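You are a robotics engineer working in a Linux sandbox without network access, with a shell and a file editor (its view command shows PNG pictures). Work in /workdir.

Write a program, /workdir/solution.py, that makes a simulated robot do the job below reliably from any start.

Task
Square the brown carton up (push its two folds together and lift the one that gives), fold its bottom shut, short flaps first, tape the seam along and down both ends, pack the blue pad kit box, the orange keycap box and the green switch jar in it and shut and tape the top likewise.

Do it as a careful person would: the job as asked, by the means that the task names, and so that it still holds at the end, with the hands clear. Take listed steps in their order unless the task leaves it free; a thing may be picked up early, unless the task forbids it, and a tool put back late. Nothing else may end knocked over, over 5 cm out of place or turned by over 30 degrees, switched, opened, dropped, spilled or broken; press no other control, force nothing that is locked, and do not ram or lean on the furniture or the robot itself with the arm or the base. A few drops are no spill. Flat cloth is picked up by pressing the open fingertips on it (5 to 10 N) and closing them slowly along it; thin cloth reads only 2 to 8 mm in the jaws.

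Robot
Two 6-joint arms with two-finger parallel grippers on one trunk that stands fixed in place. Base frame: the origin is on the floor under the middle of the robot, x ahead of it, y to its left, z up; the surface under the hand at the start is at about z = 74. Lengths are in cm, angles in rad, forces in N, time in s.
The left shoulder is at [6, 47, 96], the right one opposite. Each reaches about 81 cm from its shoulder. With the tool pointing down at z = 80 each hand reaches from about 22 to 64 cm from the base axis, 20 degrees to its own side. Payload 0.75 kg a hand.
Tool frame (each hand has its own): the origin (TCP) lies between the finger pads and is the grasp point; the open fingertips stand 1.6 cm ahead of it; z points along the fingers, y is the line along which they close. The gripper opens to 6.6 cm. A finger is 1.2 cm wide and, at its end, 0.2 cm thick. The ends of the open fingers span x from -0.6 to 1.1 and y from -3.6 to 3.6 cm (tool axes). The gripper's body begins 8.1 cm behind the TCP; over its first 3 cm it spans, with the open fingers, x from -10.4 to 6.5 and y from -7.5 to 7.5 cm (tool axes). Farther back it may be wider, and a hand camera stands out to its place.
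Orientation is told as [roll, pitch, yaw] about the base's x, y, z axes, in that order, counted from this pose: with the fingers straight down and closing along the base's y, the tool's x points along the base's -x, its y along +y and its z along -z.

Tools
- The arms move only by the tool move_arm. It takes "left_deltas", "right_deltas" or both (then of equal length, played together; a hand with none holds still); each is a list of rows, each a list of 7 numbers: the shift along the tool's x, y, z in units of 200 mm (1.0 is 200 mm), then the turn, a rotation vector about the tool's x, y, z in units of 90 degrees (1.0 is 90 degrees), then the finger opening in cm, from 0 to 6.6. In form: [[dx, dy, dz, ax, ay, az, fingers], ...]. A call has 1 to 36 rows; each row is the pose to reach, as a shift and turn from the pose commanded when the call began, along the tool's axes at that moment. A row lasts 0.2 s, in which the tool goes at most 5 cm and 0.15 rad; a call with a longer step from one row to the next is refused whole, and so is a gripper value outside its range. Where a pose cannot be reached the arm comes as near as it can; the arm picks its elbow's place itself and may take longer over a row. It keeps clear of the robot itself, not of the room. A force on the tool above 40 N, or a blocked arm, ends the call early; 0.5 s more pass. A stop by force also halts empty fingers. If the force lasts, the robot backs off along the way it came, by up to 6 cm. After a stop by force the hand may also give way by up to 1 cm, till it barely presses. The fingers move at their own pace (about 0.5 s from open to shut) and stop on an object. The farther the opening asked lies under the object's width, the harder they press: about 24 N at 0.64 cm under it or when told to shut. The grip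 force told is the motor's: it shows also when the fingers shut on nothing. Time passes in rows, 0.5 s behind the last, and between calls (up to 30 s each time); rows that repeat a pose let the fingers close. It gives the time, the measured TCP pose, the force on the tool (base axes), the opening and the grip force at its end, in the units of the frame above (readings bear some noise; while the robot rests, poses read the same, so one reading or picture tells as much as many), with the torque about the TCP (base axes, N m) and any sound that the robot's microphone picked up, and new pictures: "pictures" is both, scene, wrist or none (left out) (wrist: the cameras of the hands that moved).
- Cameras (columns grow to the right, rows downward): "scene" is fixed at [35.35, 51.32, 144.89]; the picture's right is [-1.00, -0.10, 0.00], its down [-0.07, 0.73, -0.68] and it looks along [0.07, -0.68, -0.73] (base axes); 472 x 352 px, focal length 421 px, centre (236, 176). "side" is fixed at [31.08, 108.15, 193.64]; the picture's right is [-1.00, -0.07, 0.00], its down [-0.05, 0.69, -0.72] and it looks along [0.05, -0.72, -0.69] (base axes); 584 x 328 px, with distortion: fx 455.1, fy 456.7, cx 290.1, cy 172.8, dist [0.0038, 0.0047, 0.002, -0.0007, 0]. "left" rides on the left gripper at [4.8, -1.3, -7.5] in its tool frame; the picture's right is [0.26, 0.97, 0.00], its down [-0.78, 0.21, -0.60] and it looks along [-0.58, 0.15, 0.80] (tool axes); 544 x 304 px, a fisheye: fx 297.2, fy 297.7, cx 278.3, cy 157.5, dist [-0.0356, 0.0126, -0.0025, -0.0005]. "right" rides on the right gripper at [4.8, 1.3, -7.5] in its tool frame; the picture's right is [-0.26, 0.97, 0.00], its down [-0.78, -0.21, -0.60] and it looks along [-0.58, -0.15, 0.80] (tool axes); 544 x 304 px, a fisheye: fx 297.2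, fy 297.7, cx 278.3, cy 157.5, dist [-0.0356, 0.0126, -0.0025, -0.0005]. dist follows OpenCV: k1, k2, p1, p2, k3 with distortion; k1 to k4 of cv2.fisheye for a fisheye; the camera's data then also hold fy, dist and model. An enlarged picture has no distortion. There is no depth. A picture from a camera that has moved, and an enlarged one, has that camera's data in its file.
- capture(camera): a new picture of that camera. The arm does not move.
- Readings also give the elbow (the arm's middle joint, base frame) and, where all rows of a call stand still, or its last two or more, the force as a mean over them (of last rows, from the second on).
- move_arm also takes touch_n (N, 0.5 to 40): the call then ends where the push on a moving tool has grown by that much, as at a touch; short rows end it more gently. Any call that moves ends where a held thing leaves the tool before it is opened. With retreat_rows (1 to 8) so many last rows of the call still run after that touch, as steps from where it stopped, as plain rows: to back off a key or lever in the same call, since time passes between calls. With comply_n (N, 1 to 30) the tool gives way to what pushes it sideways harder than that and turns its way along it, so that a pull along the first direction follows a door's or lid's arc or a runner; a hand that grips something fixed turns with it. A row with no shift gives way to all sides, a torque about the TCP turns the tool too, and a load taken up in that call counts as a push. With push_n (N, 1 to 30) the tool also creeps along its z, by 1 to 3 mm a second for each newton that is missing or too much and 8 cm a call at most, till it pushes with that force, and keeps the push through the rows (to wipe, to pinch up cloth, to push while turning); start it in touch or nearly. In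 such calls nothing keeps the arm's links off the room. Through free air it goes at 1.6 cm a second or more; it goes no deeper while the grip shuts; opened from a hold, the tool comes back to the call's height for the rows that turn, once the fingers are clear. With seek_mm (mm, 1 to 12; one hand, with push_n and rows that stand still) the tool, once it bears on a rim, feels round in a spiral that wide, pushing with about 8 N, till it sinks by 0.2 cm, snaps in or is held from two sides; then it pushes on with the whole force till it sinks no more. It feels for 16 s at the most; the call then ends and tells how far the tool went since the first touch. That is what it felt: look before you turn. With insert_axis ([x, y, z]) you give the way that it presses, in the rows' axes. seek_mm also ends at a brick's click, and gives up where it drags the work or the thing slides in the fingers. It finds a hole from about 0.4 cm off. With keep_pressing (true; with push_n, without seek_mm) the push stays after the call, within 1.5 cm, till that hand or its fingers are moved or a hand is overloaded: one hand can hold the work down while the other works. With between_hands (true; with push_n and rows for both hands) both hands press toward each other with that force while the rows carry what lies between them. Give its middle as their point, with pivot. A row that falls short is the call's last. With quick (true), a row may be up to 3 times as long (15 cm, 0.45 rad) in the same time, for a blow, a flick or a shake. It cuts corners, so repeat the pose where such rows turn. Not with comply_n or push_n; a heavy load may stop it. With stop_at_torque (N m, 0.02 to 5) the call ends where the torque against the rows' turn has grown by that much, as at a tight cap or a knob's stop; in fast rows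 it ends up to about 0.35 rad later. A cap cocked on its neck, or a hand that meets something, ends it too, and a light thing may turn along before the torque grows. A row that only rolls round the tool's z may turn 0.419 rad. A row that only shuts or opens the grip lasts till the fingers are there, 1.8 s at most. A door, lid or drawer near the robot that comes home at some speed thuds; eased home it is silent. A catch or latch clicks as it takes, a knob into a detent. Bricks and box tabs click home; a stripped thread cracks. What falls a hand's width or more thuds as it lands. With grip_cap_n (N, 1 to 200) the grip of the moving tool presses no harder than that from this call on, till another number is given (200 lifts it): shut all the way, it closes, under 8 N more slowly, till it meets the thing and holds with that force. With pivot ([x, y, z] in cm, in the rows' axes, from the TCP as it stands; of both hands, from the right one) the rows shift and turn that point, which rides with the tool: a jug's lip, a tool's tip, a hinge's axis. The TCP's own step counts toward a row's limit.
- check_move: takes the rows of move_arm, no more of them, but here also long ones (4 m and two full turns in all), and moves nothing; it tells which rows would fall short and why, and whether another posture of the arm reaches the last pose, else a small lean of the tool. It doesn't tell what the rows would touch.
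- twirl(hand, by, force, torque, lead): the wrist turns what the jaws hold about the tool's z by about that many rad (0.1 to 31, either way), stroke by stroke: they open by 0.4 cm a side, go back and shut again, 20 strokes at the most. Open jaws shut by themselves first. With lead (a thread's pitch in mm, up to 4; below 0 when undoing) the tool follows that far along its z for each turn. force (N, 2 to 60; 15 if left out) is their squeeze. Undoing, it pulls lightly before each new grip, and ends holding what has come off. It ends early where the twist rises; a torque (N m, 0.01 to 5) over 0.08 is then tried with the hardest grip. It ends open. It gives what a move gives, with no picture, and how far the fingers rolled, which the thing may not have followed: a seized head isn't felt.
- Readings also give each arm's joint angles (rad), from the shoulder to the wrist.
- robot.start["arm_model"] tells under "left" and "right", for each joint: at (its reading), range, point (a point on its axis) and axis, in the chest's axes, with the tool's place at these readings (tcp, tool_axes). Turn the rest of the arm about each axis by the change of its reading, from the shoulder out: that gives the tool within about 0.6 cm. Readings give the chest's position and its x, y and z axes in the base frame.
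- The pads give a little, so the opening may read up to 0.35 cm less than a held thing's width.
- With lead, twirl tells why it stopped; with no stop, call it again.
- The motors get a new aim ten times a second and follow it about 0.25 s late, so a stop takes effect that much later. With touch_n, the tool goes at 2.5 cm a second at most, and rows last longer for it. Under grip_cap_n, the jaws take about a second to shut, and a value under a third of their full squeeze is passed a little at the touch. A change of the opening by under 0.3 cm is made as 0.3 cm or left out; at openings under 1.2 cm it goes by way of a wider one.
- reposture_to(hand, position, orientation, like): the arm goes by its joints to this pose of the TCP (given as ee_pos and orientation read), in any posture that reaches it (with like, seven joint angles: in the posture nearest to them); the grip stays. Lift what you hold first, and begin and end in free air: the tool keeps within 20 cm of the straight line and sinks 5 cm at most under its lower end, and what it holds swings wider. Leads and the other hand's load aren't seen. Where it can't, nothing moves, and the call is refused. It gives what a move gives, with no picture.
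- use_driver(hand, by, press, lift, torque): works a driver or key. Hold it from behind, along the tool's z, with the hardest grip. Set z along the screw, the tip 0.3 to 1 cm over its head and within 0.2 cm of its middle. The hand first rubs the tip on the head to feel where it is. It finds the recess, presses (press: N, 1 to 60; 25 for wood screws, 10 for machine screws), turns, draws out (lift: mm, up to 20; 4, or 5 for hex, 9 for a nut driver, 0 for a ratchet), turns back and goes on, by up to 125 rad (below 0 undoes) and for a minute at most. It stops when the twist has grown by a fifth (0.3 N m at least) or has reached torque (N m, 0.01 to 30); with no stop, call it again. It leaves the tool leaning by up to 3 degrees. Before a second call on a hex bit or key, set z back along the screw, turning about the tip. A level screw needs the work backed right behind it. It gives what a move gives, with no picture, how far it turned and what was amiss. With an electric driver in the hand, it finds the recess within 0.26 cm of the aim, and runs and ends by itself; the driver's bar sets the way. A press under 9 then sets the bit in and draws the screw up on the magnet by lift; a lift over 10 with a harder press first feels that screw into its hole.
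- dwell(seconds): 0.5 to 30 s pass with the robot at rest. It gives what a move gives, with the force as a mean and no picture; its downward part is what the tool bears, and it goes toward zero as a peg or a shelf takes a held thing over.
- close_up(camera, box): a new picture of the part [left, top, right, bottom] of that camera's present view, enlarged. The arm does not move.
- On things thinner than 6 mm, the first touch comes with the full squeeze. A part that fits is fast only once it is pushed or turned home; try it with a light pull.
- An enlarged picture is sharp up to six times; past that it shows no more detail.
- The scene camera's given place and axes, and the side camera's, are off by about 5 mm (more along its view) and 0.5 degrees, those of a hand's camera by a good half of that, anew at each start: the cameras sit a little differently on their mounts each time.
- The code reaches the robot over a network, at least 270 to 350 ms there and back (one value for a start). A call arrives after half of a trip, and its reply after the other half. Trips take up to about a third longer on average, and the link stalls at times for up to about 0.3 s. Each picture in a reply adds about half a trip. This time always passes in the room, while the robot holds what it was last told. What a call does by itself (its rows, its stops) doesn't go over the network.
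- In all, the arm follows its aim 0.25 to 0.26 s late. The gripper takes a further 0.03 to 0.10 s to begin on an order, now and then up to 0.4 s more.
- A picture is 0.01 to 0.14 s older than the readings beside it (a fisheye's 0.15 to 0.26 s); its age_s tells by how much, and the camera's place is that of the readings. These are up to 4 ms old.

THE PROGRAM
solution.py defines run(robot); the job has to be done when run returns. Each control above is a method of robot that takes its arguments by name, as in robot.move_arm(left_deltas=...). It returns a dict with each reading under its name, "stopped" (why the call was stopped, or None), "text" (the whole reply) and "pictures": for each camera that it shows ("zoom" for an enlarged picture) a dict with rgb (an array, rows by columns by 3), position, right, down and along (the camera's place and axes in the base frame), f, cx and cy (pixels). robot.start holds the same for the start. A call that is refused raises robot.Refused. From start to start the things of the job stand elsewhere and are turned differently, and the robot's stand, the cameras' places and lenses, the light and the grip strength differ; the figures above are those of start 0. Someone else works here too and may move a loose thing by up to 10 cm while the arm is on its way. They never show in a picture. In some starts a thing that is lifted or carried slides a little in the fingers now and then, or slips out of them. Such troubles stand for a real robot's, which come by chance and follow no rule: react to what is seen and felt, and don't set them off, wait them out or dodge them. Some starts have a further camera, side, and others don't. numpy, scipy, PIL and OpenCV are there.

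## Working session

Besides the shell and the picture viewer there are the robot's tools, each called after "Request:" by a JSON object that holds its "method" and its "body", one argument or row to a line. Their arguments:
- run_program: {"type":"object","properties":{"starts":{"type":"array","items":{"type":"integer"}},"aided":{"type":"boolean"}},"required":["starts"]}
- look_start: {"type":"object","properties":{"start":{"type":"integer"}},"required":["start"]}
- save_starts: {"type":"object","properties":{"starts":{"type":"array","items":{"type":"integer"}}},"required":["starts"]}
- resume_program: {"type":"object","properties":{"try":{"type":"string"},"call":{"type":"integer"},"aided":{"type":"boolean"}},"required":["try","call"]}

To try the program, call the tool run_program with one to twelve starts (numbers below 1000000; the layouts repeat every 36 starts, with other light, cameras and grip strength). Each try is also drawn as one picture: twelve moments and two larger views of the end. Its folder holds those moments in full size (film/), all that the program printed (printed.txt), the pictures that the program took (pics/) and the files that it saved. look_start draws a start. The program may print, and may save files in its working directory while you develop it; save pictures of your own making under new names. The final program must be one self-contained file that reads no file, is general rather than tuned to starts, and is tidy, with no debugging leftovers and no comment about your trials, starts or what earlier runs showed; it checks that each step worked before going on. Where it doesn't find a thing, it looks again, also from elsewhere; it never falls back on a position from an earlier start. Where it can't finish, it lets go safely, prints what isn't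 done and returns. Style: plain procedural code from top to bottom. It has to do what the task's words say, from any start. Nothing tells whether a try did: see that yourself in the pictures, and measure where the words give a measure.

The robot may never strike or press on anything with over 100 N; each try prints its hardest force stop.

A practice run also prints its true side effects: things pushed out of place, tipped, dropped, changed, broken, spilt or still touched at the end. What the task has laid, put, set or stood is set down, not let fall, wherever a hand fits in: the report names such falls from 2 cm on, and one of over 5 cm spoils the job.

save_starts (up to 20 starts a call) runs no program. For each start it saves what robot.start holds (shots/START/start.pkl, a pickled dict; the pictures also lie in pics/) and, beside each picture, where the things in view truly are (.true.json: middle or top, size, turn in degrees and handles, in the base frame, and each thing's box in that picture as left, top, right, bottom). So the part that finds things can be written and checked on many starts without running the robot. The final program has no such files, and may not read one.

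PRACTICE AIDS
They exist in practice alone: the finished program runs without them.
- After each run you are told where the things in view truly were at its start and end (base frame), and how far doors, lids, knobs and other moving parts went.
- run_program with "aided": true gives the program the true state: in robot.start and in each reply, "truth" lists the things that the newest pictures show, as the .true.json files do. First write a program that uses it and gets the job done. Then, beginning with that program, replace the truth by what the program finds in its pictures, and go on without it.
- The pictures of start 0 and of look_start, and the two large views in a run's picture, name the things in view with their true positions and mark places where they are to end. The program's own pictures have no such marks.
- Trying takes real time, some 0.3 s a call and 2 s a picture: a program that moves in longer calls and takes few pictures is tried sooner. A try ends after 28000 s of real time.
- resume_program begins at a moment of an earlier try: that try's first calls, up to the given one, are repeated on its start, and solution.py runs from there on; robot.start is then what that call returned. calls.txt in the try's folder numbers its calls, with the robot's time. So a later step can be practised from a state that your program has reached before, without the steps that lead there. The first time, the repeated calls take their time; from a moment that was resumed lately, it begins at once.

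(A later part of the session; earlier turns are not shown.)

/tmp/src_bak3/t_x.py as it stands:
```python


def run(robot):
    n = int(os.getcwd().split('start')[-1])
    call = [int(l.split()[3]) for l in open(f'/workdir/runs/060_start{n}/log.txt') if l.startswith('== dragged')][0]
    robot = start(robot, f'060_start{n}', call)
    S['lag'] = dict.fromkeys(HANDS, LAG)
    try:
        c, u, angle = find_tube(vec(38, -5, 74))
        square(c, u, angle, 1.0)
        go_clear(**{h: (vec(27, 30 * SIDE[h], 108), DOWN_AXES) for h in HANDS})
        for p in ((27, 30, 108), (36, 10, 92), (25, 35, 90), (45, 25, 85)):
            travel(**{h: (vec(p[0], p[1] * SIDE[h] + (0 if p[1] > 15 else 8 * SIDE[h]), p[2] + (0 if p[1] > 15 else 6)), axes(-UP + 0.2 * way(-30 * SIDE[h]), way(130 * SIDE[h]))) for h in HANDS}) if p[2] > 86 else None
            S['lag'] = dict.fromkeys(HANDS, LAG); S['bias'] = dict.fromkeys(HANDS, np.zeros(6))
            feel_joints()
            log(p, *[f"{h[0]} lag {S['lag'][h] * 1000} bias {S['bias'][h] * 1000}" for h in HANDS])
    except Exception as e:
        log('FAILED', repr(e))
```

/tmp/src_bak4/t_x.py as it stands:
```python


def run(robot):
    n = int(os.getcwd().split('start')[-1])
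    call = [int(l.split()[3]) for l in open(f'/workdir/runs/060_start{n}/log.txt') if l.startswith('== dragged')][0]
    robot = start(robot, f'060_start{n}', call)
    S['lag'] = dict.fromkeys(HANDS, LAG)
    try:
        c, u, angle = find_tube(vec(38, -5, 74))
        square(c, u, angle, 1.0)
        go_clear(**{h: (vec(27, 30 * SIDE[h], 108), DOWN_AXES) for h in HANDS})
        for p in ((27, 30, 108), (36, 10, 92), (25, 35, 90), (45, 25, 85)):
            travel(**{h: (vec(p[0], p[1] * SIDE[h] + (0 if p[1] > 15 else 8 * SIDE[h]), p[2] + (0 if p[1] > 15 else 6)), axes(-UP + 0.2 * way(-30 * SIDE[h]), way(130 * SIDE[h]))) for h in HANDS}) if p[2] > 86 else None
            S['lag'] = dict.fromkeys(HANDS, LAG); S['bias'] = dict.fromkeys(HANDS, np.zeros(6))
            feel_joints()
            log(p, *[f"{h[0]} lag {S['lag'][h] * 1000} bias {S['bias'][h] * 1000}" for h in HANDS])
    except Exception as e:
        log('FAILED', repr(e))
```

```bash
cd /workdir; sed -n 431,860p src/c_job.py
```

```text
    middle = c + 7.5 * cos(angle) * u + (BOARD + 7.5 * sin(angle)) * UP
    edge = c + 15 * cos(angle) * u + (BOARD * 1.5 + 15 * sin(angle)) * UP - (WALL / 2 + FLAP) * w
    travel(right=(*within_reach('right', at(c, 101) - 5 * w + 12 * u, axes(-UP, u - w)), OPEN))

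    def enter(depth, rise=0.0):
        poses = [(edge + depth * w + (rise - max(depth, 0) / 2 * tan(dip)) * UP, turn(-u, dip) @ r) for dip in range(0, 27, 2)]
        return next((p for p in poses if reachable('right', *p)), poses[-1])

    if move(right=[enter(-3.5, 6), enter(-3.5, 0.8)] + [enter(d) for d in (-1, 2, 5, 7, 8.6)], step=1.5):
        return move(right=[enter(-3.5, 0.8), enter(-3.5, 8)], step=1.5)
    fingers(0, ['right'])
    st('pinch', ['right'])  #dev
    place, f, _ = work_place('bottom')
    via, yaw = vec(34, -10, TABLE), wrap(heading(-f) - heading(u))

    def carry(p, height, pitch, spin=0.0):
        m = turn(UP, spin) @ turn(-u, pitch)
        return at(p, TABLE + height) + m @ (edge + 8.6 * w - middle), m @ r

    path = [carry(middle + t * (via - middle), h, a) for t, h, a in ((0, 9.9, 0), (0.4, 13.9, 15), (0.8, 15.9, 35), (1, 16.4, 55), (1, 16.2, 75), (1, 15.4, 90))]
    move(right=path + [carry(via + t * (place - via), 15.4, 90, t * yaw) for t in (0.33, 0.66, 1)], step=2)
    move(right=carry(place, WALL / 2 + FLAP - 0.3, 90, yaw), step=0.7)
    fingers(3, ['right'])
    move(right=shifted('right', 13 * UP))


def shift_carton(c, f, top, goal, g):
    """Takes the open carton by its right long flap and wall and sets it down where it should stand."""
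    def grip(p, f, rise):
        return at(p, top + FLAP - BOARD - 7.5 + rise) - (WIDTH + BOARD) / 2 * np.cross(UP, f), axes(-UP, -f)

    travel(right=(*within_reach('right', *grip(c, f, 12)), OPEN))
    settle(['right'])
    move(right=[within_reach('right', *grip(c, f, 8)), grip(c, f, 0)], step=1.5)
    fingers(0, ['right'])
    move(right=[grip(c, f, 1.2), grip(goal, g, 1.2), grip(goal, g, -0.2)], step=1)
    fingers(4, ['right'])
    move(right=within_reach('right', *grip(goal, g, 13)))


# ---------------------------------------------------------------- flaps

def flap_pose(hand, c, f, top, long, angle, radius, g, lean, back, rise=0.0):
    """The hand's pose that has its outer fingertip on a flap, leaning outward and toward the shoulder; and the flap's own way."""
    inward = -SIDE[hand] * np.cross(UP, f) if long else SIDE[hand] * f
    x = -f if long else SIDE[hand] * np.cross(UP, f)
    hinge = at(c, top - BOARD * (1 if long else 2)) - (WIDTH if long else LENGTH) / 2 * inward
    along, out = sin(angle) * inward + cos(angle) * UP, sin(angle) * UP - cos(angle) * inward
    for more in range(0, 21, 2):
        r = axes(tan(lean) * inward - tan(back + more) * x - UP, x)
        p = tip(hinge + radius * along + BOARD * out + rise * UP, r, abs(g), -np.sign(r[:, 1] @ inward) * g / 2)
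        if stretch(hand, *p[:2]) < REACH:
            break
    return p, along


def both(step):
    return step if isinstance(step, dict) else dict.fromkeys(HANDS, step)


def flap_moves(place, steps, step=1.0):
    return move(**{h: [flap_pose(h, *place, *both(s)[h])[0] for s in steps] for h in both(steps[0])}, step=step)


def flap_approach(place, first, rise=4):
    travel(**{h: flap_pose(h, *place, *s, rise)[0] for h, s in both(first).items()})
    flap_moves(place, [first], 1.5)
    settle()


def flap_push(place, steps):
    """Pushes flaps through these steps, making up for what each arm trails; tells whether they went freely."""
    trail = {h: np.zeros(3) for h in HANDS}
    for step in map(both, steps):
        goals = {h: flap_pose(h, *place, *s) for h, s in step.items()}
        for _ in range(3):
            stopped = move(**{h: (p - trail[h], r, g) for h, ((p, r, g), _) in goals.items()}, step=0.7)
            flap_note(step, place); zoom(str([s[0] for s in step.values()][0]), at(place[0], place[2] + 2), 17) if DEV.get('flaps') else None  #dev
            if stopped or any(opening(h) > abs(s[2]) + 0.8 or held_up(h) > 3.5 for h, s in step.items()):
                return False
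            behind = 0
            for h, ((p, _, _), along) in goals.items():
                miss = trail[h] + 0.8 * (pose(h)[0] - p)
                miss -= (miss @ along) * along * (step[h][0] < 100)
                miss *= min(1, 3 / max(np.linalg.norm(miss), 1e-6))
                behind = max(behind, np.linalg.norm(miss - trail[h]) * (step[h][0] < 60))
                trail[h] = miss
            if behind < 0.5:
                break
    return True


def flap_leave():
    move(**{h: (*pose(h), 4.5) for h in HANDS}, step=1.5)
    move(**{h: within_reach(h, at(pose(h)[0], 103), pose(h)[1]) for h in HANDS}, step=1.5)


SHORT_STEPS = [(-24, 5, 5, 8, 24), (5, 5, 4.4, 14, 24), (20, 5, 4.4, 17, 23), (36, 5, 4.4, 21, 20), (54, 5, 4.4, 26, 15),
               (72, 5, 4.4, 29, 10), (90, 5, 4.4, 30, 7), (98, 4.8, 2.6, 27, 6), (108, 4.6, 0, 22, 6), (122, 4.5, 0, 15, 5),
               (133, 4.4, 0, 11, 5), (142, 4.3, 0, 7, 5), (149, 4.3, 0, 5, 5), (155, 4.3, 0, 4, 5)]
LONG_STEPS = [(-22, 5.2, 4.8, 28, 0), (5, 5.2, 4.2, 30, 0), (15, 5.2, 4.2, 32, 0), (25, 5.2, 4.2, 36, 0), (36, 5.2, 4.2, 40, 0),
              (48, 5.1, 4.2, 46, 0), (62, 5, 3.6, 51, 0), (78, 4.8, 2.6, 50, 0), (93, 4.8, 1.6, 46, 0)]
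LONG_HOLD = (94, 4, 0, 42, 0)
LONG_RELEASE = [(70, 5, 1.6, 44, 0), (45, 5.2, 1.6, 42, 0), (30, 5.5, 1.6, 42, 0, 5)]


def fold_shorts(c, f, top, now, most):
    """Folds the short flaps in and creases them, bent past flat, so that they stay down."""
    place = (c, f, top, False)
    steps = [{h: max((t for t in SHORT_STEPS if t[0] <= min(s[0], most[h]))) for h in HANDS} for s in SHORT_STEPS if s[0] > min(now - 35, 60)]
    flap_approach(place, steps[0])
    if not flap_push(place, steps[1:] + steps[-1:]):
        return flap_leave()
    flap_moves(place, [(120, 4.3, 0, 14, 5), (90, 4.5, 0, 14, 8), (60, 5, 0, 14, 14), (60, 5, 0, 14, 26, 8)], 1.5)


def fold_longs(c, f, top):
    """Folds and creases both long flaps at once."""
    place = (c, f, top, True)
    flap_approach(place, LONG_STEPS[0])
    if not flap_push(place, LONG_STEPS[1:] + LONG_STEPS[-1:]):
        return flap_leave()
    flap_moves(place, LONG_RELEASE, 1.5)


def fold_longs_in_turn(c, f, top):
    """The left hand, astride its long flap, keeps the near short flap down while the right folds the other; then it folds its own."""
    place = (c - 5 * f, f, top, True)
    flap_approach(place, {'left': (-50, 7.5, OPEN, 12, 5), 'right': (-55, 5.2, 4.8, 28, 0)})
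    astride = (0, -1.4, 5.8, 10, 5)
    steps = [{'left': (-55, 5, OPEN, 12, 5), 'right': (-35, 5, 4.8, 28, 0)}, {'left': (-65, 2.3, OPEN, 12, 5), 'right': LONG_STEPS[0]},
             {'left': astride, 'right': (-12, 4.8, 4.2, 28, 0)}] + [{'left': astride, 'right': s} for s in LONG_STEPS[1:-1] + [LONG_HOLD]]
    if not flap_push(place, steps):
        return flap_leave()
    flap_moves(place, [{'left': s} for s in ((-70, 2, OPEN, 12, 5), (-45, 5.5, OPEN, 15, 5), (-38, 5, 4.8, 28, 0))], 1.5)
    if not flap_push(place, [{'left': s} for s in [(-15, 4.8, 4.2, 28, 0)] + LONG_STEPS[1:] + LONG_STEPS[-1:]]):
        return flap_leave()
    flap_moves(place, LONG_RELEASE, 1.5)


def fold_last_long(c, f, top, hand, now):
    """The other hand presses its flap shut and so keeps the carton in place while this one folds the flap that still stands."""
    place, other = (c, f, top, True), HANDS[hand == 'left']
    first = (min(now - 22, -22), 5.2, 4.8, 28, 0)
    flap_approach(place, {hand: first, other: LONG_STEPS[2]})
    if not flap_push(place, [{other: s} for s in LONG_STEPS[4:-1] + [LONG_HOLD, (99, *LONG_HOLD[1:])]]):
        return flap_leave()
    if not flap_push(place, [{hand: s} for s in LONG_STEPS + LONG_STEPS[-1:]]):
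        return flap_leave()
    flap_moves(place, LONG_RELEASE, 1.5)


def spread_longs(c, f, top):
    """Hooks the long flaps from inside and bends them outward to make room for the hand."""
    place = (c, f, top, True)
    flap_approach(place, (24, 5.2, -OPEN, 8, 8), 6)
    flap_push(place, [(angle, 5.2, -OPEN, 8, 8) for angle in (0, -12, -24, -36, -50, -64)])
    note('spread')  #dev
    flap_moves(place, [(-45, 5.2, -OPEN, 8, 8), (-15, 5.5, -OPEN, 8, 8), (-15, 5.5, -OPEN, 8, 8, 8)], 1.5)


# ---------------------------------------------------------------- taping

def gun_path(c, nose):
    """From the lying gun's handle up to where it hangs in the fingers, swung nose down against the hand."""
    tcp = at(c, TABLE + 2.9) + turn(UP, heading(nose)) @ GUN_GRIP
    options = sorted(((yaw, roll) for yaw in range(-6, 7, 2) for roll in range(-6, 7, 2)), key=np.linalg.norm)
    for yaw, roll in options:
        r = turn(UP, yaw) @ turn(nose, roll) @ axes(-UP, nose)
        path = [(at(tcp + 5 * (a / 62) ** 2 * nose, TABLE + 20.85 * sin(a + 8)), r) for a in (0, 15, 30, 45, 62)]
        path.append((path[-1][0] + 4 * UP, r))
        rolls = [joints('right', *p)[5] for p in path + [(tcp + 9 * UP, r)]]
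        if np.ptp(rolls) < 1 and np.abs(rolls).max() < HIGH[5] - 0.06:
            return path
    raise Failed('the tape gun is out of reach')


def gun_pose(c, f, top, a, h, lean, across=0.0):
    """The right hand's pose that has the roller a along the seam and h over it, the gun leaning toward the robot."""
    l = np.cross(UP, f)
    roller, gun = S['gun']
    r = turn(l, -lean) @ np.column_stack([-UP, f, -l]) @ gun.T
    return at(c, top + h) + a * f + across * l - r @ roller, r


def holding_gun():
    return 1.6 < opening('right') < 2.8 and S['grip']['right'] == 0


def reach_for_gun(c, nose):
    """Comes down over the gun's handle, looking at it on the way; gives the path that lifts it, or None if it no longer lies there."""
    path = gun_path(c, nose)
    travel(right=(path[0][0] + 14 * UP, path[0][1], OPEN))
    for height in (10, 4):
        move(right=(path[0][0] + height * UP, path[0][1]))
        settle(['right'])
        seen = see_gun(*look('right'), [np.r_[c[:2], heading(nose)]], 3)
        told_gun(seen)  #dev
        if not seen or np.linalg.norm(seen[0] - c) > 2.8:
            return None
        across = np.cross(UP, nose)
        shift = (seen[0] - c + GUN_GRIP[0] * (seen[1] - nose)) @ across * across
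        c, path = c + shift, [(p + shift, r) for p, r in path]
    return path


def take_gun():
    """Lifts the gun in a loose grip, so that it swings nose down, and then holds it tight."""
    for _ in range(4):
        c, nose = find_gun()
        if np.linalg.norm(c - S['home'][0]) > 4:
            S['home'] = ((c + S['home'][0]) / 2, S['home'][1])
        path = reach_for_gun(c, nose)
        if path and not move(right=(*path[0], 5), step=1.5):
            fingers(0, ['right'], grip_cap_n=10)
            if holding_gun():
                move(right=path[1:], step=1.5)
            fingers(0 if holding_gun() else 5, ['right'], grip_cap_n=200)
            st('gun up', ['right'])  #dev
            if holding_gun():
                gun = axes(vec(cos(GUN_STOP), 0, -sin(GUN_STOP)), vec(sin(GUN_STOP), 0, cos(GUN_STOP))).T
                S['gun'] = (gun @ (GUN_ROLLER - GUN_GRIP + 0.5 * way(0)), gun)
                return
    raise Failed('the tape gun is not picked up')


def return_gun():
    c, nose = S['home']
    path = gun_path(c - 1.2 * nose, nose)
    travel(right=(path[-1][0] + 5 * UP, path[-1][1]))
    move(right=path[-1])
    fingers(0, ['right'], grip_cap_n=10)
    move(right=path[-2::-1], step=1.2)
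    fingers(5, ['right'], grip_cap_n=200)
    move(right=shifted('right', 9 * UP))
    told_gun(S['home'])  #dev


def sight_side(c, f, top, flaps):
    """The left camera sees the held gun and the carton from the side: that tells where the roller is. Tells whether it did."""
    go_clear(left=look_pose('left', at(c, top + 14) + 2 * f + 32 * np.cross(UP, f), at(c, top + 3) + 10 * f))
    carton = standing(np.r_[c[:2], heading(f), 90, flaps, 0 if top > TABLE + WALL + FLAP else 90])
    for _ in range(3):
        settle(['right'])
        (p, r), (roller, gun) = pose('right'), S['gun']
        (seen, seen_axes), share = see_from_side(*look('left'), carton, p + r @ roller, r @ gun, f)
        told_held('side', seen, seen_axes, share, c, f, top)  #dev
        S['gun'] = (r.T @ (seen - p), r.T @ seen_axes)
        roll((c, f, top), [(15, 1.5, 18)], 1)
        if share > 0.55:
            return True
    return False


def sight_front(c, f, top, widest, bias=(0, 0)):
    """The left camera sees the held gun along the seam: that tells how far it is off the seam and tilted."""
    l, (p, r), (roller, gun) = np.cross(UP, f), pose('right'), S['gun']
    view = onto_seam(*look('left'), c, f, top)
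    (seen, seen_axes), share = see_from_front(view, p + r @ roller, r @ gun, f, np.arange(-widest, widest + 1.0))
    told_held('front', seen, seen_axes, share, c, f, top)  #dev
    r, tilt = S['aim']['right'][1], np.degrees(np.arcsin(seen_axes[2, 2])) - bias[1]
    S['gun'] = (roller + r.T @ l * ((seen - c) @ l - bias[0]), r.T @ turn(f, -tilt) @ r @ gun)


def hold_seam(c, f, top):
    """The left hand's open fingers press both long flaps shut near the robot."""
    r = axes(tan(25) * f - UP, -f)
    spot = at(c, top) + max(-6.5, (S['edge'] + 1.5 - c[0]) / f[0]) * f
    travel(left=tip(spot + 9 * UP, r, OPEN))
    settle(['left'])
    move(left=[tip(spot + 5 * UP, r, OPEN), tip(spot + UP, r, OPEN), tip(spot - 0.6 * UP, r, 4)], step=1)
    move(left=tip(spot - 1.5 * UP, r, 4), step=0.5)


def roll(place, steps, step):
    return move(right=[gun_pose(*place, *s) for s in steps], step=step, spin=0.05)


def tape(c, f, top, flaps, across):
    """One strip: up the far wall, along the seam and down the near wall."""
    l, place = np.cross(UP, f), (c, f, top)
    p, r = gun_pose(*place, 15.5, 2.5, 18)
    move(right=shifted('right', 5 * UP))
    travel(right=(at(p - 26 * l - 3 * f, 106), r))
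    move(right=[(p - 14 * l, r), (p, r)])
    if holding_gun() and sight_side(*place, flaps):
        hold_seam(*place)
        st('hold', ['left']); note('hold'); mark('hold')  #dev
        for widest in (6, 3):
            settle(['right'])
            sight_front(*place, widest)
            roll(place, [(15, 1.5, 18)], 1)
        gun_note('hover', c, f, top); mark('hover')  #dev
        run_strip(c + across * l, f, top, c)
    p, r = gun_pose(*place, (pose('right')[0] - c) @ f + 5, 7, 10)
    move(right=[(p, r), (p - 6 * l, r), (at(p - 26 * l + 6 * f, 108), r)])


def run_strip(c, f, top, middle):
    l, place = np.cross(UP, f), (c, f, top)
    roll(place, [(15, -7.5, 12)], 2)
    roll(place, [(13, -7.5, 12), (8.8, -7.5, 12, 1.1)], 0.6)
    gun_note('wall', c, f, top)  #dev
    for h in (1.9, 3.2, 4.5):
        roll(place, [(8.8, -1, 12, 1.1)] * (h < 2) + [(10, h - 1.2, 12, 0.5), (10.3, h, 12), (9.9, h - 0.4, 12), (9.9, -0.8, 12), (8.5, -1.0, 10)], 0.25)
        if held_up('right') > 1:
            break
    gun_note('on', c, f, top)  #dev
    sight_front(middle, f, top, 4, (0.3, -2))
    roll(place, [(8.3, -1.0, 10), (2.5, -1.0, 10)], 0.5)
    gun_note('mid', c, f, top); mark('mid')  #dev
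    side = axes(tan(10) * f - l - UP, -f)
    spot = at(middle, top) + 2 * f + 6 * l
    move(left=[shifted('left', 3.5 * UP), tip(spot - 8 * f + 2 * l + 4 * UP, side), tip(spot + l + 3 * UP, side, 0),
               tip(spot + UP, side), tip(spot - 1.1 * UP + 0.4 * l, side)], step=1.5)
    roll(place, [(-10, -1.0, 10)], 0.5)
    gun_note('end', c, f, top)  #dev
    roll(place, [(-11.5, -0.5, 12), (-14.5, 2, 16)], 0.25)
    roll(place, [(-14.5, 2, 35), (-14.5, 2, 70)], 0.7)
    for across in (0.7, -0.5):
        roll(place, [(-13.5, 4, 70, across), (-13, -2, 70, across)], 1)
        roll(place, [(-8.8, -2, 70, across)], 0.3)
        gun_note('near', c, f, top)  #dev
        roll(place, [(-8.8, 6.5, 70, across), (-10, 7.5, 70, across)], 0.3)
        gun_note('up', c, f, top)  #dev
    roll(place, [(-9, 9, 50), (-6, 6, 10)], 1)
    move(left=[shifted('left', -4 * side[:, 2]), shifted('left', 5 * l + 8 * UP)], step=1)
    mark('taped')  #dev


def untaped(c, f, top, views):
    """Looks at both ends of the carton too, and names the stretches that lack tape."""
    l, x = np.cross(UP, f), np.r_[c[:2], heading(f), 90, SHUT, 0 if top > TABLE + WALL + FLAP else 90]
    go_clear(left=look_pose('left', at(c, top + 12) - 22 * f + 17 * l, at(c, top - 2) - 10 * f),
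             right=look_pose('right', at(c, top + 13) + 19 * f - 19 * l, at(c, top - 2) + 10 * f))
    close = look(*HANDS)
    x, share, errors = fit(close, standing, BROWN, x, vec(0, 0, 0, 2, 0, 0, 0, 0, 0), 3)
    close = list(map(corrected, close, errors))
    marks = tape_marks(close, x)
    marks[1] = np.convolve(tape_marks(views[:2] + close, x)[1], (0.5, 0.5), 'valid')
    log('   marks', round(share, 2), ' | '.join(' '.join('%d' % (100 * v) for v in m) for m in marks))  #dev
    return [name for name, mark in zip(('far end', 'seam', 'near end'), marks) if mark.min() < 0.07]


def tape_end(end, c, f, top, flaps):
    """Tapes the shut end, again as long as a stretch has not stuck; gives the carton's place."""
    for across in (0, 0.4, -0.4, 0):
        rest('left')
        take_gun()
        tape(c, f, top, flaps, across)
        if holding_gun():
            return_gun()
        c, f, flaps, views = find_standing(c, f, top, SHUT, CREASED)
        missing = untaped(c, f, top, views) if min(flaps[2:]) > 80 else ['seam']
        note('closed', True, 14); log('missing', missing); mark('closed')  #dev
        if not missing:
            break
    need(min(flaps[2:]) > 80, f'the {end} is not taped')
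    S['flaws'] += [f"the {end}'s {name} is not wholly taped" for name in missing]
    return c, f


# ---------------------------------------------------------------- shutting an end, turning the carton over

def stand_ready(end):
    """Finds the open carton and sees that it stands on its work place."""
    goal, g, top = work_place(end)
    c, f = goal, g
    for last in (False, False, True):
        c, f, *_ = find_standing(c, f, top, UPRIGHT)
        log('ready?', c - goal, round(heading(f) - heading(g)))  #dev
        if last or np.linalg.norm(c - goal) < 1.6 and abs(wrap(heading(f) - heading(g))) < 6:
            return c, f, top
        shift_carton(c, f, top, goal, g)
        c, f = goal, g


def shut_end(end, c, f, top, flaps):
    """Folds the upper flaps, short ones first; gives the carton's place and flap angles."""
    packed = end == 'top'
    most, least_rest = ({'left': 133, 'right': 149}, vec(70, 80)) if packed else (both(155), vec(83, 83))
    for _ in range(3):
        fold_shorts(c, f, top, min(flaps[:2]), most)
        c, f, flaps, _ = find_standing(c, f, top, np.r_[85, 85, flaps[2:]])
        mark('shorts')  #dev
        if all(flaps[:2] > least_rest):
            break
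    need(min(flaps[:2]) > 65, f'the short {end} flaps are not folded')
    for _ in range(4):
        if max(flaps[2:]) > 36:
            fold_last_long(c, f, top, HANDS[np.argmin(flaps[2:])], min(flaps[2:]))
        elif packed or min(flaps[:2]) < 80:
            fold_longs_in_turn(c, f, top)
        else:
            fold_longs(c, f, top)
        c, f, flaps, _ = find_standing(c, f, top, np.r_[np.minimum(flaps[:2], 89), 50, 50])
        mark('longs')  #dev
        if min(flaps[2:]) > 36:
            break
    need(min(flaps[2:]) > 33, f'the long {end} flaps are not folded')
    return c, f, top, flaps


def flip(c, f):
    """Takes the carton between the fingertips of both hands by its long walls and turns it over."""
    grip = FLAP + 2.8
    height = WALL + FLAP + BOARD - grip
    place, g, _ = work_place('top')
    place, g = place + vec(-0.5, -0.3, 0), turn(UP, 2) @ g
    via = vec(max(38, place[0]), -4, TABLE)

    def hands(p, z, f, out, roll):
        l = np.cross(UP, f)
        return {h: tip(at(p, TABLE + z) + SIDE[h] * (WIDTH / 2 + BOARD + out) * l, turn(l, roll + FLIP_ROLL[h]) @ axes(-SIDE[h] * l, -f), 2.2) for h in HANDS}

    def play(steps, step):
        path = [hands(*s) for s in steps]
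        return move(**{h: [p[h] for p in path] for h in HANDS}, step=step, spin=0.09)

    travel(**hands(c, 22, f, 4, 0))
    play([(c, grip, f, 2.5, 0)], 2)
    settle()
    play([(c, grip, f, -1.2, 0)], 0.5)
    st('squeeze'); note('squeeze')  #dev
    play([(c, grip + 2, f, -1.2, 0)] + [(via, 18, way(-12), -1.2, a) for a in range(0, 181, 30)] + [(place, height + 4, g, -1.2, 180)], 1.5)
    st('turned'); note('turned')  #dev
    play([(place, height - 0.3, g, -1.2, 180)], 0.8)
    play([(place, height, g, 2.5, 180), (place, 24, g, 4, 180)], 2)
```

```bash
cd /workdir; cat src/b_truth.py; cat dry.py; cat t22.py; ls runs | tail -20; ls
```

```text
# ---------------------------------------------------------------- truth logging (dev)
EDGES = [23,28,18,18,28,18,28,18,18,23,23,19,23,23,28,23,23,23,28,33,19,18,23,26,18,28,18,23,23,18,28,18,18,18,23,23]
def soft(f):
    def g(*a, **k):
        try: return f(*a, **k)
        except Exception as e:
            if S.get('aided'): log('  truth?', f.__name__, repr(e)[:60])
    return g


def things(cams=('side', 'scene')):
    T = {}
    for cam in cams if S.get('aided') else ():
        if cam == 'side' and not S.get('side', 1): continue
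        T.update({t['name']: t for t in S['robot'].capture(camera=cam).get('truth') or []})
    S.setdefault('T', {}).update(T)
    return T


def box_truth(T):
    g = lambda n: T.get('brown carton ' + n)
    us = [s * vec(*g(n)['axis']) for n, s in (('front bottom flap', -1), ('front top flap', 1), ('back bottom flap', 1), ('back top flap', -1)) if g(n)]
    ws = [-vec(*g(n)['axis']) for n in ('left wall', 'back wall', 'right wall') if g(n)]
    u = unit(np.sum(us, 0)); w = unit(ws[0]); n = np.cross(u, w); th = shear(T)
    side = 15 * cos(th) * u + 15 * sin(th) * n
    if 'brown carton' in T: c = vec(*T['brown carton']['centre']) + 0.175 * n + side / 2
    elif g('back wall'): c = vec(*g('back wall')['centre']) - 0.175 * n - side / 2
    elif g('left wall'): c = vec(*g('left wall')['centre']) + 11.175 * u
    else: c = vec(*g('right wall')['centre']) - 11.175 * u
    return c, u, n, w


def shear(T):
    for k, f in (('left wall', 0), ('right wall', 0), ('back wall', 180)):
        if 'brown carton ' + k in T: return abs(f - T['brown carton ' + k]['now'])


def flap_truth(T, f):
    c, u, n, w = box_truth(T); end = 'bottom' if w[2] < 0 else 'top'; s = np.sign(u @ f); t = np.sign(n @ np.cross(UP, f))
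    names = ['left', 'right'][::int(s)] + ['back', 'front'][::int(t)]
    return np.array([(T.get(k) or S['T'].get(k) or {'now': 0})['now'] for k in (f'brown carton {x} {end} flap' for x in names)], float)


@soft
def flap_note(step, place):
    """Where the outer fingertips are on the real carton: inward of the hinge, along the hinge, above it."""
    if not S.get('aided'): return log('  ', [round(v[0]) for v in step.values()], *[pose(h)[0] - S['aim'][h][0] for h in step], [opening(h) for h in step])
    c0, f0, top, long = place
    T = things(); c, u, n, w = box_truth(T); f = way(heading(f0) + wrap(heading(u) - heading(f0), 180)); l = np.cross(UP, f)
    end = 'bottom' if w[2] < 0 else 'top'
    s = f"   {[round(v[0]) for v in step.values()]} dc=({(c - c0) @ f0:.1f},{(c - c0) @ np.cross(UP, f0):.1f}) daz={heading(f) - heading(f0):.0f} sh={shear(T):.0f}" + (f' tip={np.degrees(np.arccos(abs(w[2]))):.0f}' if abs(w[2]) < .999 else '')
    for h in step:
        inward = -SIDE[h] * l if long else SIDE[h] * f
        k = min((k for k in T if k.endswith(end + ' flap') and (k.split()[2] in ('front', 'back')) == long), key=lambda k: (vec(*T[k]['centre']) - c) @ inward, default=None)
        p, r = pose(h); e = p - S['aim'][h][0]
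        q = p + r @ vec(0.4, -np.sign(r[:, 1] @ inward) * opening(h) / 2, 1.6) - (at(c, top - BOARD * (1 if long else 2)) - (WIDTH if long else LENGTH) / 2 * inward)
        x, z = q @ inward, q[2]
        s += f" | {h[0]} {T[k]['now'] if k else 999:.0f} tip r={np.hypot(x, z):.1f} a={np.degrees(np.arctan2(x, z)):.0f} s={q @ np.cross(UP, inward):.1f} e=({e @ inward:.1f},{e @ np.cross(UP, inward):.1f},{e[2]:.1f}) o={opening(h):.1f}"
    log(s)


def note(name, pic=None, half=22):
    T = things(); s = f"{name}: t={S['reply']['clock']:.0f} "
    try:
        c, u, n, w = box_truth(T); s += f"c={c} az={heading(u):.0f} w={w} "
    except Exception: c = vec(36, -5, 85)
    for k, t in sorted(T.items()):
        if 'now' in t and ('flap' in k and abs(t['now']) > 2 or 'left wall' in k):
            x = k.split()[2:]; s += f"{x[0][:2]}{x[1][0].upper()}={t['now']:.0f} "
    if T: log(s)
    if pic: zoom(name, c + 3 * UP if pic is True else pic, half, 'side')


def look(*cams):
    import sys
    R = [S['robot'].capture(camera=cam) for cam in cams]; pics = {cam: r['pictures'][cam] for cam, r in zip(cams, R)}
    T = DEV['T'] = {t['name']: t for r in R for t in r.get('truth') or []} | things()
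    fr = sys._getframe(1); name = fr.f_code.co_name
    if name == 'look_at': name = fr.f_back.f_code.co_name
    os.makedirs('data', exist_ok=True); DEV['d'] = DEV.get('d', 0) + 1
    pickle.dump(dict(name=name, pics=pics, truth=T, pose={h: pose(h) for h in HANDS}, aim=dict(S['aim']), gun=S.get('gun'), edge=S.get('edge'), call=S['robot'].n,
                     opening={h: opening(h) for h in HANDS}, mount=S['mount'], S={k: S.get(k) for k in ('white', 'error', 'doubt', 'items', 'home', 'flaps')},
                     args={k: v for k, v in (fr.f_back if name.startswith('find_') and fr.f_code.co_name == 'look_at' else fr).f_locals.items() if isinstance(v, (np.ndarray, float, int, str, tuple)) and np.size(k) and len(repr(v)) < 600}),
                open(f"data/{DEV['d']:02d}_{name}.pkl", 'wb'))
    return [make_view(name, S['reply'] | {'pictures': pics}) for name in cams]


@soft
def told_tube(x, share):
    log(f"  #{DEV['d']} tube {x} share {share:.2f}")
    T = DEV['T']; c, u, n, w = box_truth(T); th = shear(T)
    log('       err', x - np.r_[(c - 7.5 * cos(th) * u)[:2], heading(u), th], 'w', w)


@soft
def told_standing(x, share):
    log(f"  #{DEV['d']} standing {x[:8]} share {share:.2f}")
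    T = DEV['T']; c, u, n, w = box_truth(T); S['T'].update(T); f = way(x[2] + wrap(heading(u) - x[2], 180))
    log('       err', x[:8] - np.r_[c[:2], heading(f), shear(T) if w[2] > 0 else 180 - shear(T), flap_truth(T, f)], 'w', w)


@soft
def told_item(name, seen):
    t = DEV['T'].get(name)
    log(f"  #{DEV['d']} {name[:5]}", seen and (seen[0][:2], round(heading(seen[1])), seen[2][1]), *(['err', (seen[0] - t['centre'])[:2], round(wrap(heading(seen[1]) - t['yaw'], 180)) * (name[0] != 'g')] if t and seen else [t and t['centre']]))


@soft
def told_gun(seen):
    t = (things(('right', 'side')) or DEV['T']).get('red tape gun')
    log(f"  #{DEV['d']} gun", seen and (seen[0][:2], round(heading(seen[1]))), *(['err', (seen[0] - t['centre'])[:2], round(wrap(heading(seen[1]) - t['yaw']))] if t and seen else [t and t['centre']]))


@soft
def told_packed(c, f):
    l = np.cross(UP, f)
    log('   left', [k[:4] for k in S['items']], {k[:4]: (np.array([f, l, UP]) @ (vec(*t['centre']) - c), round(wrap(t['yaw'] - heading(l), 180))) for k, t in DEV['T'].items() if k in ITEMS})


def gun_truth(top):
    T = things(); g = T['red tape gun']; c, u, n, w = box_truth(T); f = way(-14 + wrap(heading(u) + 14, 180)); l = np.cross(UP, f)
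    F = np.column_stack([f, l, UP]); gc = F.T @ (vec(*g['centre']) - at(c, top)); d = F.T @ (vec(*g['handles'][0]) - vec(*g['centre']))
    le = np.degrees(np.arctan2(-d[0], d[2])) - 10.6; side = np.degrees(np.arcsin(d[1] / 9.35))
    R = turn((1, 0, 0), -side) @ turn((0, 1, 0), -le) @ np.array([[0, 1, 0], [0, 0, -1], [-1, 0, 0.]])
    return np.r_[gc + R @ GUN_ROLLER, side, le]


@soft
def told_held(name, q, m, share, c, f, top):
    F = np.array([f, np.cross(UP, f), UP]); est = np.r_[F @ (q - at(c, top)), np.degrees(np.arcsin(m[2, 2])), np.degrees(np.arcsin(m[:, 0] @ f))]
    log(f"  #{DEV['d']} {name} {est} share {share:.2f}", *(['err', est - gun_truth(top)] if S.get('aided') else []))


@soft
def gun_note(name, c, f, top):
    e = np.array([f, np.cross(UP, f), UP]) @ (pose('right')[0] - S['aim']['right'][0])
    log(f"  {name} e={e} F={np.round(S['reply']['right_ft_force'])}", *(['roller', gun_truth(top), 'box', box_off(c, f)] if S.get('aided') else []))


def box_off(c, f):
    p, u, n, w = box_truth(S['T']); return np.r_[(p - c) @ f, (p - c) @ np.cross(UP, f), wrap(heading(u) - heading(f), 180)]
import sys,os,json,glob; sys.path.insert(0,'/workdir'); n=int(sys.argv[1]) if len(sys.argv)>1 else 6
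os.makedirs(f'/tmp/dry_start{n}',exist_ok=True); os.chdir(f'/tmp/dry_start{n}')
import solution as M
from solution import *
DEV['log']=sys.stdout
T={t['name']:t for f in glob.glob(f'/workdir/shots/{n}/pics/*.true.json') for t in json.load(open(f))['things']}
class Fake:
    class Refused(Exception): pass
    start=pickle.load(open(f'/workdir/shots/{n}/start.pkl','rb'))
    def __getattr__(s,name):
        def f(**k):
            r=dict(S['reply']); r['stopped']=None; r['text']=''; r['truth']=[]
            for h in S['aim']:
                p,R=S['aim'][h]; r[h+'_ee_pos']=list(p); r[h+'_orientation']=list(Rot.from_matrix(R@DOWN_AXES.T).as_euler('xyz')); r[h+'_opening']=max(S['grip'][h],2.2 if h=='right' else 0)
            return r
        return f
for k in ('st','zoom','shot','bear_down'): setattr(M,k,lambda *a,**k:True)
for k in 'note flap_note told_tube told_standing told_item told_gun told_packed told_held gun_note learn'.split(): setattr(M,k,lambda *a:None)
ST={}
l0=M.lead
def lead(h,p,r):
    ST.setdefault(h,[]).append(np.r_[joints(h,p,r),stretch(h,p,r)]); return l0(h,p,r)
M.lead=lead
def mark(n):
    if len(sys.argv)>2: print('--',n,*[f"| {h[0]} d{a[:,6].max():.1f} q3 {abs(a[:,3]).max():.2f} q4 {a[:,4].min():.2f}..{a[:,4].max():.2f} q5 {abs(a[:,5]).max():.2f}" for h,a in ((h,np.array(v)) for h,v in sorted(ST.items()))])
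    else: print(n,end=' ')
    ST.clear()
M.mark=mark
M.holding=lambda n:True
M.look=lambda *c:[{} for _ in c]
M.corrected=lambda v,e:v
M.agreement=lambda *a:0
M.onto_seam=lambda *a:{}
t=T['brown carton']; flat=[at(t['centre'],74),t['yaw']]
d0=M.drag
def drag(c,u,g,a): d0(c,u,g,a); flat[:]=g,-90
M.drag=drag
TH=[2,2,2,2,38,90,90,90]
M.see_tube=lambda *a:(np.r_[flat[0][:2],flat[1],TH.pop(0)],.9,[0]*3)
OFF=[0,vec(2,2,0)]*2
M.see_standing=lambda v,c,f,fl,b,s:(np.r_[(c+OFF.pop() if not any(fl) else c)[:2],heading(f),90,fl,b],.9,[0]*3)
M.spot_item=lambda v,k:S['items'].get(k) or (at(T[k]['centre'],74),way(T[k]['yaw']),ITEMS[k])
M.see_item=lambda v,k,*a:S['items'][k]
g=T.get('red tape gun') or dict(centre=[t['centre'][0]+2,t['centre'][1]-37,0],yaw=-10)
M.spot_gun=M.see_gun=lambda *a:(at(g['centre'],74),way(g['yaw']))
B=np.zeros((200,300),np.uint8); B[2*EDGES[n]+2:150,:2*(75+33)]=1
M.bare_table=lambda v:B
IN=set(); p0=M.put_in
M.put_in=lambda k,*a:(IN.add(k),p0(k,*a))
M.shows_inside=lambda v,c,f,k:k in IN
M.see_from_side=lambda v,ca,ro,r,f:((ro,r),.9)
M.see_from_front=lambda v,ro,r,f,s:((ro,r),.9)
M.fit=lambda v,m,co,x,*a:(x,.9,[0,0])
M.tape_marks=lambda *a:[np.ones(2)]*3
if __name__=='__main__': M.run(Fake())
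from vt import *
T=[]
for spec in sys.argv[1:]:
    run,n=spec.split(':'); d=reload(nth(run,int(n))); A=d['args']; V=d['views']; u=A.get('u')
    yaws, search = (range(-130, -49, 8), 22) if u is None else (heading(u) + np.arange(-16, 17, 8), 8)
    t=time.time(); x,sh,E=see_tube(V,A['c'],yaws,search)
    print(d['tag'],A['c'],search,x,round(sh,2),true_carton(d)[1] if d['truth'] else '','%.1fs'%(time.time()-t))
    T+=[(cv2.resize(draw(corrected(v,e),lying(x),crop=False),None,fx=.3,fy=.3,interpolation=cv2.INTER_AREA),d['tag']) for v,e in zip(V,E)]
montage(T,3,1)
064_start100
064_start101
064_start103
064_start108
064_start109
064_start127
065_start100
065_start104
065_start105
065_start106
065_start110
065_start127
066_start111
066_start112
066_start113
066_start114
066_start115
066_start116
067_start111
068_start111
__pycache__
build.py
calib.py
cstat.py
dev.py
dm.py
dry.py
ed.py
last.sh
lg.sh
lib.py
mont.py
pics
rect.py
runs
scan.py
search.py
search2.py
search3.py
shots
solution.py
src
start0
t1.py
t10.py
t11.py
t12.py
t13.py
t14.py
t15.py
t16.py
t17.py
t18.py
t19.py
t2.py
t20.py
t21.py
t22.py
t3.py
t4.py
t5.py
t6.py
t7.py
t8.py
t9.py
t9b.py
topview.py
v
vt.py
```

```bash
cd /workdir; cp -r src /tmp/src_bak5; cat vt.py; cat t20.py; cat src/t_x.py; cat dm.py; ls runs/066_start112 runs/066_start112/data | head -70
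```

```text
# offline vision test helpers
import sys,glob,pickle,time,os
from dm import montage
src=''.join(open(f'/workdir/src/{p}.py').read() for p in ('a_motion','b_vision','b_find','c_job') if os.path.exists(f'/workdir/src/{p}.py'))
exec(compile(src,'lib','exec'))
np.set_printoptions(precision=1,suppress=True,linewidth=200)
DOUBT={'scene':np.full(6,.3),'left':vec(2.5,2.5,2.5,.4,.4,.4),'right':vec(2.5,2.5,2.5,.4,.4,.4)}; DEV={}
_t=open('/workdir/src/b_truth.py').read()
import re
for fn in ('box_truth','shear','flap_truth'): exec(re.search(r'def %s\(.*?\n\n\n'%fn,_t,re.S).group(0))
def runs(pat='06[45]_*'): return sorted(glob.glob('/workdir/runs/'+pat))
def files(run,pat): return sorted(glob.glob(f'{run}/data/*_{pat}.pkl'),key=lambda f:int(f.split('/')[-1].split('_')[0]))
def reply_of(d):
    r={'pictures':d['pics']}
    for h in HANDS:
        p,R=d['pose'][h]; r[h+'_ee_pos']=p; r[h+'_orientation']=Rot.from_matrix(R@DOWN_AXES).as_euler('xyz'); r[h+'_opening']=d['opening'][h]
    return r
def load(f,cams=None):
    d=pickle.load(open(f,'rb')); r=reply_of(d); S['reply']=r; S['mount']=d['mount']; S.setdefault('T',{}).update(d['truth'])
    d['views']=[make_view(c,r) for c in d['pics'] if not cams or c in cams]; d['tag']=f.split('/')[3][-3:]+' '+f.split('/')[-1][:-4]
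    return d
def fresh(run):
    S.clear(); S.update(white={},T={},error={k:np.zeros(6) for k in DOUBT},doubt=dict(DOUBT))
    for f in files(run,'survey?'): load(f)
def draw(view,parts,colours=None,bg=None,crop=True):
    im=(view['rgb'] if bg is None else np.dstack([view[bg]*255]*3)).astype(np.uint8).copy(); im[view['clear']<.5]=(im[view['clear']<.5]*.5+np.array([0,0,70])).astype(np.uint8)
    im=cv2.resize(im,None,fx=2,fy=2); P=contours(view,parts); off,sure=match_edges(view,P,colours or ['brown']*len(parts),3)
    for p,o,s,k in zip(P['pixels'],P['outer'],sure,off): cv2.circle(im,tuple(np.round(p*2+.5).astype(int)),2,((0,255,0) if o else (0,200,255)) if s>.2 and abs(k)<1.6 else ((255,0,0) if o else (255,0,255)),-1)
    if crop and len(P['pixels']):
        m=((P['pixels'].min(0)+P['pixels'].max(0))).astype(int); h=max(int(np.ptp(P['pixels'],axis=0).max())+30,60)
        im=cv2.resize(cv2.getRectSubPix(im,(2*h,2*h),tuple(m.astype(float))),(400,400),interpolation=cv2.INTER_AREA)
    return im
def true_carton(d):
    T=d['truth']; c,u,n,w=box_truth(T); th=shear(T)
    if abs(w[2])<.5: return lying,np.r_[(c-7.5*cos(th)*u)[:2],heading(u),th]
    f=way(-14+wrap(heading(u)+14,180)); sh=th if np.cross(u,n)[2]>0 else 180-th
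    return standing,np.r_[c[:2],heading(f),sh,flap_truth(T,f),0 if w[2]<0 else 90]
def true_gun(d,f):
    g=d['truth'].get('red tape gun'); l=np.cross(UP,f); F=np.column_stack([f,l,UP]); e=F.T@(vec(*g['handles'][0])-vec(*g['centre']))
    le=np.degrees(np.arctan2(-e[0],e[2]))-10.6; side=np.degrees(np.arcsin(e[1]/9.35))
    return vec(*g['centre']),F@turn((1,0,0),-side)@turn((0,1,0),-le)@np.array([[0,1,0],[0,0,-1],[-1,0,0.]]),le,side
def calib(run):
    fresh(run); d=load(files(run,'tube')[0]); m,tr=true_carton(d); x,sh,E=fit(d['views'],m,BROWN,tr,vec(8,8,12,10),4); learn(d['views'],E)
def reload(f,cams=None):
    d=pickle.load(open(f,'rb')); S.update({k:(dict(v) if isinstance(v,dict) else v) for k,v in d['S'].items() if v is not None}); S['gun']=d['gun']; return load(f,cams)
def nth(run,n): return glob.glob(f'/workdir/runs/{run}/data/{n:02d}_*.pkl')[0]
from vt import *
T=[]
for f in sorted(glob.glob('/workdir/runs/'+sys.argv[1]+'/data/*_sight_side.pkl'))[int(sys.argv[2]):int(sys.argv[3])]:
    d=reload(f); A=d['args']; v=d['views'][0]; c,F,top=A['c'],A['f'],A['top']
    carton=standing(np.r_[c[:2],heading(F),88.5,A['flaps'],0 if top>TABLE+WALL+FLAP else 90]); (p,r),(ro,gun)=d['pose']['right'],d['gun']
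    t=time.time(); w,known=onto_side(v,carton); (q,m),share=see_from_side(w,p+r@ro,r@gun,F); E=DEV['side'][0]; x=''
    g,R,le,side=true_gun(d,F); ct=box_truth(d['truth'])[0]; B=np.array([F,np.cross(UP,F),UP])
    print(d['tag'],'%.2f %.2f'%(known,share),(E-v['error'])[:3],x,'err',B@(q-c-(g+R@GUN_ROLLER-at(ct,TABLE))),'%.1f %.1f'%(np.degrees(np.arcsin(m[2,2]))-side,np.degrees(np.arcsin(m[:,0]@F))-le),'%.1fs'%(time.time()-t))
    T.append((cv2.resize(draw(w,carton+held_gun(q,m),['any']*16+['red']*2,crop=False),None,fx=.3,fy=.3,interpolation=cv2.INTER_AREA),d['tag']))
montage(T,4,1)


def run(robot):
    n = int(os.getcwd().split('start')[-1])
    robot = start(robot, f'066_start{n}', 549)
    a = pickle.load(open(f'/workdir/runs/066_start{n}/data/34_sight_front.pkl', 'rb'))['args']
    c, f, top = a['c'], a['f'], a['top']; middle = c
    l, place = np.cross(UP, f), (c, f, top)
    side = axes(tan(10) * f - l - UP, -f)
    spot = at(middle, top) + 2 * f + 6 * l
    move(left=[shifted('left', 3.5 * UP), tip(spot - 8 * f + 2 * l + 4 * UP, side), tip(spot + l + 3 * UP, side, 0),
               tip(spot + UP, side), tip(spot - 1.1 * UP + 0.4 * l, side)], step=1.5)
    roll(place, [(-10, -1.0, 10)], 0.5)
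    gun_note('end', c, f, top)
    roll(place, [(-11.5, -0.5, 12), (-14.5, 2, 16)], 0.25)
    gun_note('over', c, f, top)
    roll(place, [(-14.5, 2, 35), (-14.5, 2, 70), (-13, -1.5, 70, 1)], 0.7)
    gun_note('tilt', c, f, top)
    roll(place, [(-8.6, -1.5, 70, 1)], 0.25)
    gun_note('low', c, f, top)
    for h in (1, 3, 5, 7):
        roll(place, [(-8.6, h, 70, 1)], 0.25)
        gun_note(f'up {h}', c, f, top)
    roll(place, [(-9, 10, 50), (-6, 6, 10)], 1)
    move(left=[shifted('left', -4 * side[:, 2]), shifted('left', 5 * l + 8 * UP)], step=1)
    p, r = gun_pose(*place, (pose('right')[0] - c) @ f + 5, 7, 10)
    move(right=[(p, r), (p - 6 * l, r), (at(p - 26 * l + 6 * f, 108), r)])
    return_gun()
    c, f, flaps, views = find_standing(c, f, top, SHUT)
    untaped(c, f, top, views)
# dm.py cols scale cams pattern... : montage of dump pictures -> v/m.png
import sys,glob,pickle,cv2,numpy as np
def montage(tiles,cols,sc,out='/workdir/v/m.png'):
    W=max(t.shape[1] for t,_ in tiles); H=max(t.shape[0] for t,_ in tiles); W,H=int(W*sc),int(H*sc)
    M=np.zeros((H*((len(tiles)+cols-1)//cols),W*cols,3),np.uint8)
    for i,(t,n) in enumerate(tiles):
        t=cv2.resize(t,None,fx=sc,fy=sc,interpolation=cv2.INTER_AREA if sc<1 else cv2.INTER_LINEAR)[:H,:W]; y,x=i//cols*H,i%cols*W
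        M[y:y+t.shape[0],x:x+t.shape[1]]=t; cv2.putText(M,n,(x+3,y+12),0,.42,(0,255,255),1)
    cv2.imwrite(out,M[...,::-1])
if __name__=='__main__':
    T=[]
    for pat in sys.argv[4:]:
        for f in sorted(glob.glob('/workdir/runs/'+pat)):
            d=pickle.load(open(f,'rb'))
            T+=[(d['pics'][c]['rgb'],f.split('/')[3][-3:]+' '+f.split('/')[-1][:-4]+' '+c) for c in sys.argv[3].split(',') if c in d['pics']]
    montage(T,int(sys.argv[1]),float(sys.argv[2]))
runs/066_start112:
calls.txt
data
film
film.png
log.txt
pics
printed.txt
solution.py
state

runs/066_start112/data:
01_find_tube.pkl
02_find_tube.pkl
03_find_tube.pkl
04_survey.pkl
05_survey.pkl
06_take_item.pkl
07_take_item.pkl
08_find_item.pkl
09_find_item.pkl
10_find_item.pkl
11_find_item.pkl
12_take_item.pkl
13_take_item.pkl
14_find_item.pkl
15_take_item.pkl
16_take_item.pkl
17_find_item.pkl
18_find_tube.pkl
19_find_tube.pkl
20_find_tube.pkl
21_find_tube.pkl
22_find_tube.pkl
23_find_tube.pkl
24_find_tube.pkl
25_find_tube.pkl
26_find_tube.pkl
27_find_tube.pkl
28_find_tube.pkl
29_find_tube.pkl
30_find_tube.pkl
31_find_tube.pkl
32_find_tube.pkl
33_find_tube.pkl
34_find_tube.pkl
35_find_tube.pkl
36_find_tube.pkl
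37_find_tube.pkl
38_find_tube.pkl
39_find_tube.pkl
40_find_tube.pkl
41_find_tube.pkl
42_find_tube.pkl
43_find_tube.pkl
44_find_tube.pkl
45_find_tube.pkl
46_find_tube.pkl
47_find_tube.pkl
48_find_tube.pkl
49_find_tube.pkl
50_find_tube.pkl
51_find_tube.pkl
52_find_tube.pkl
53_find_tube.pkl
```

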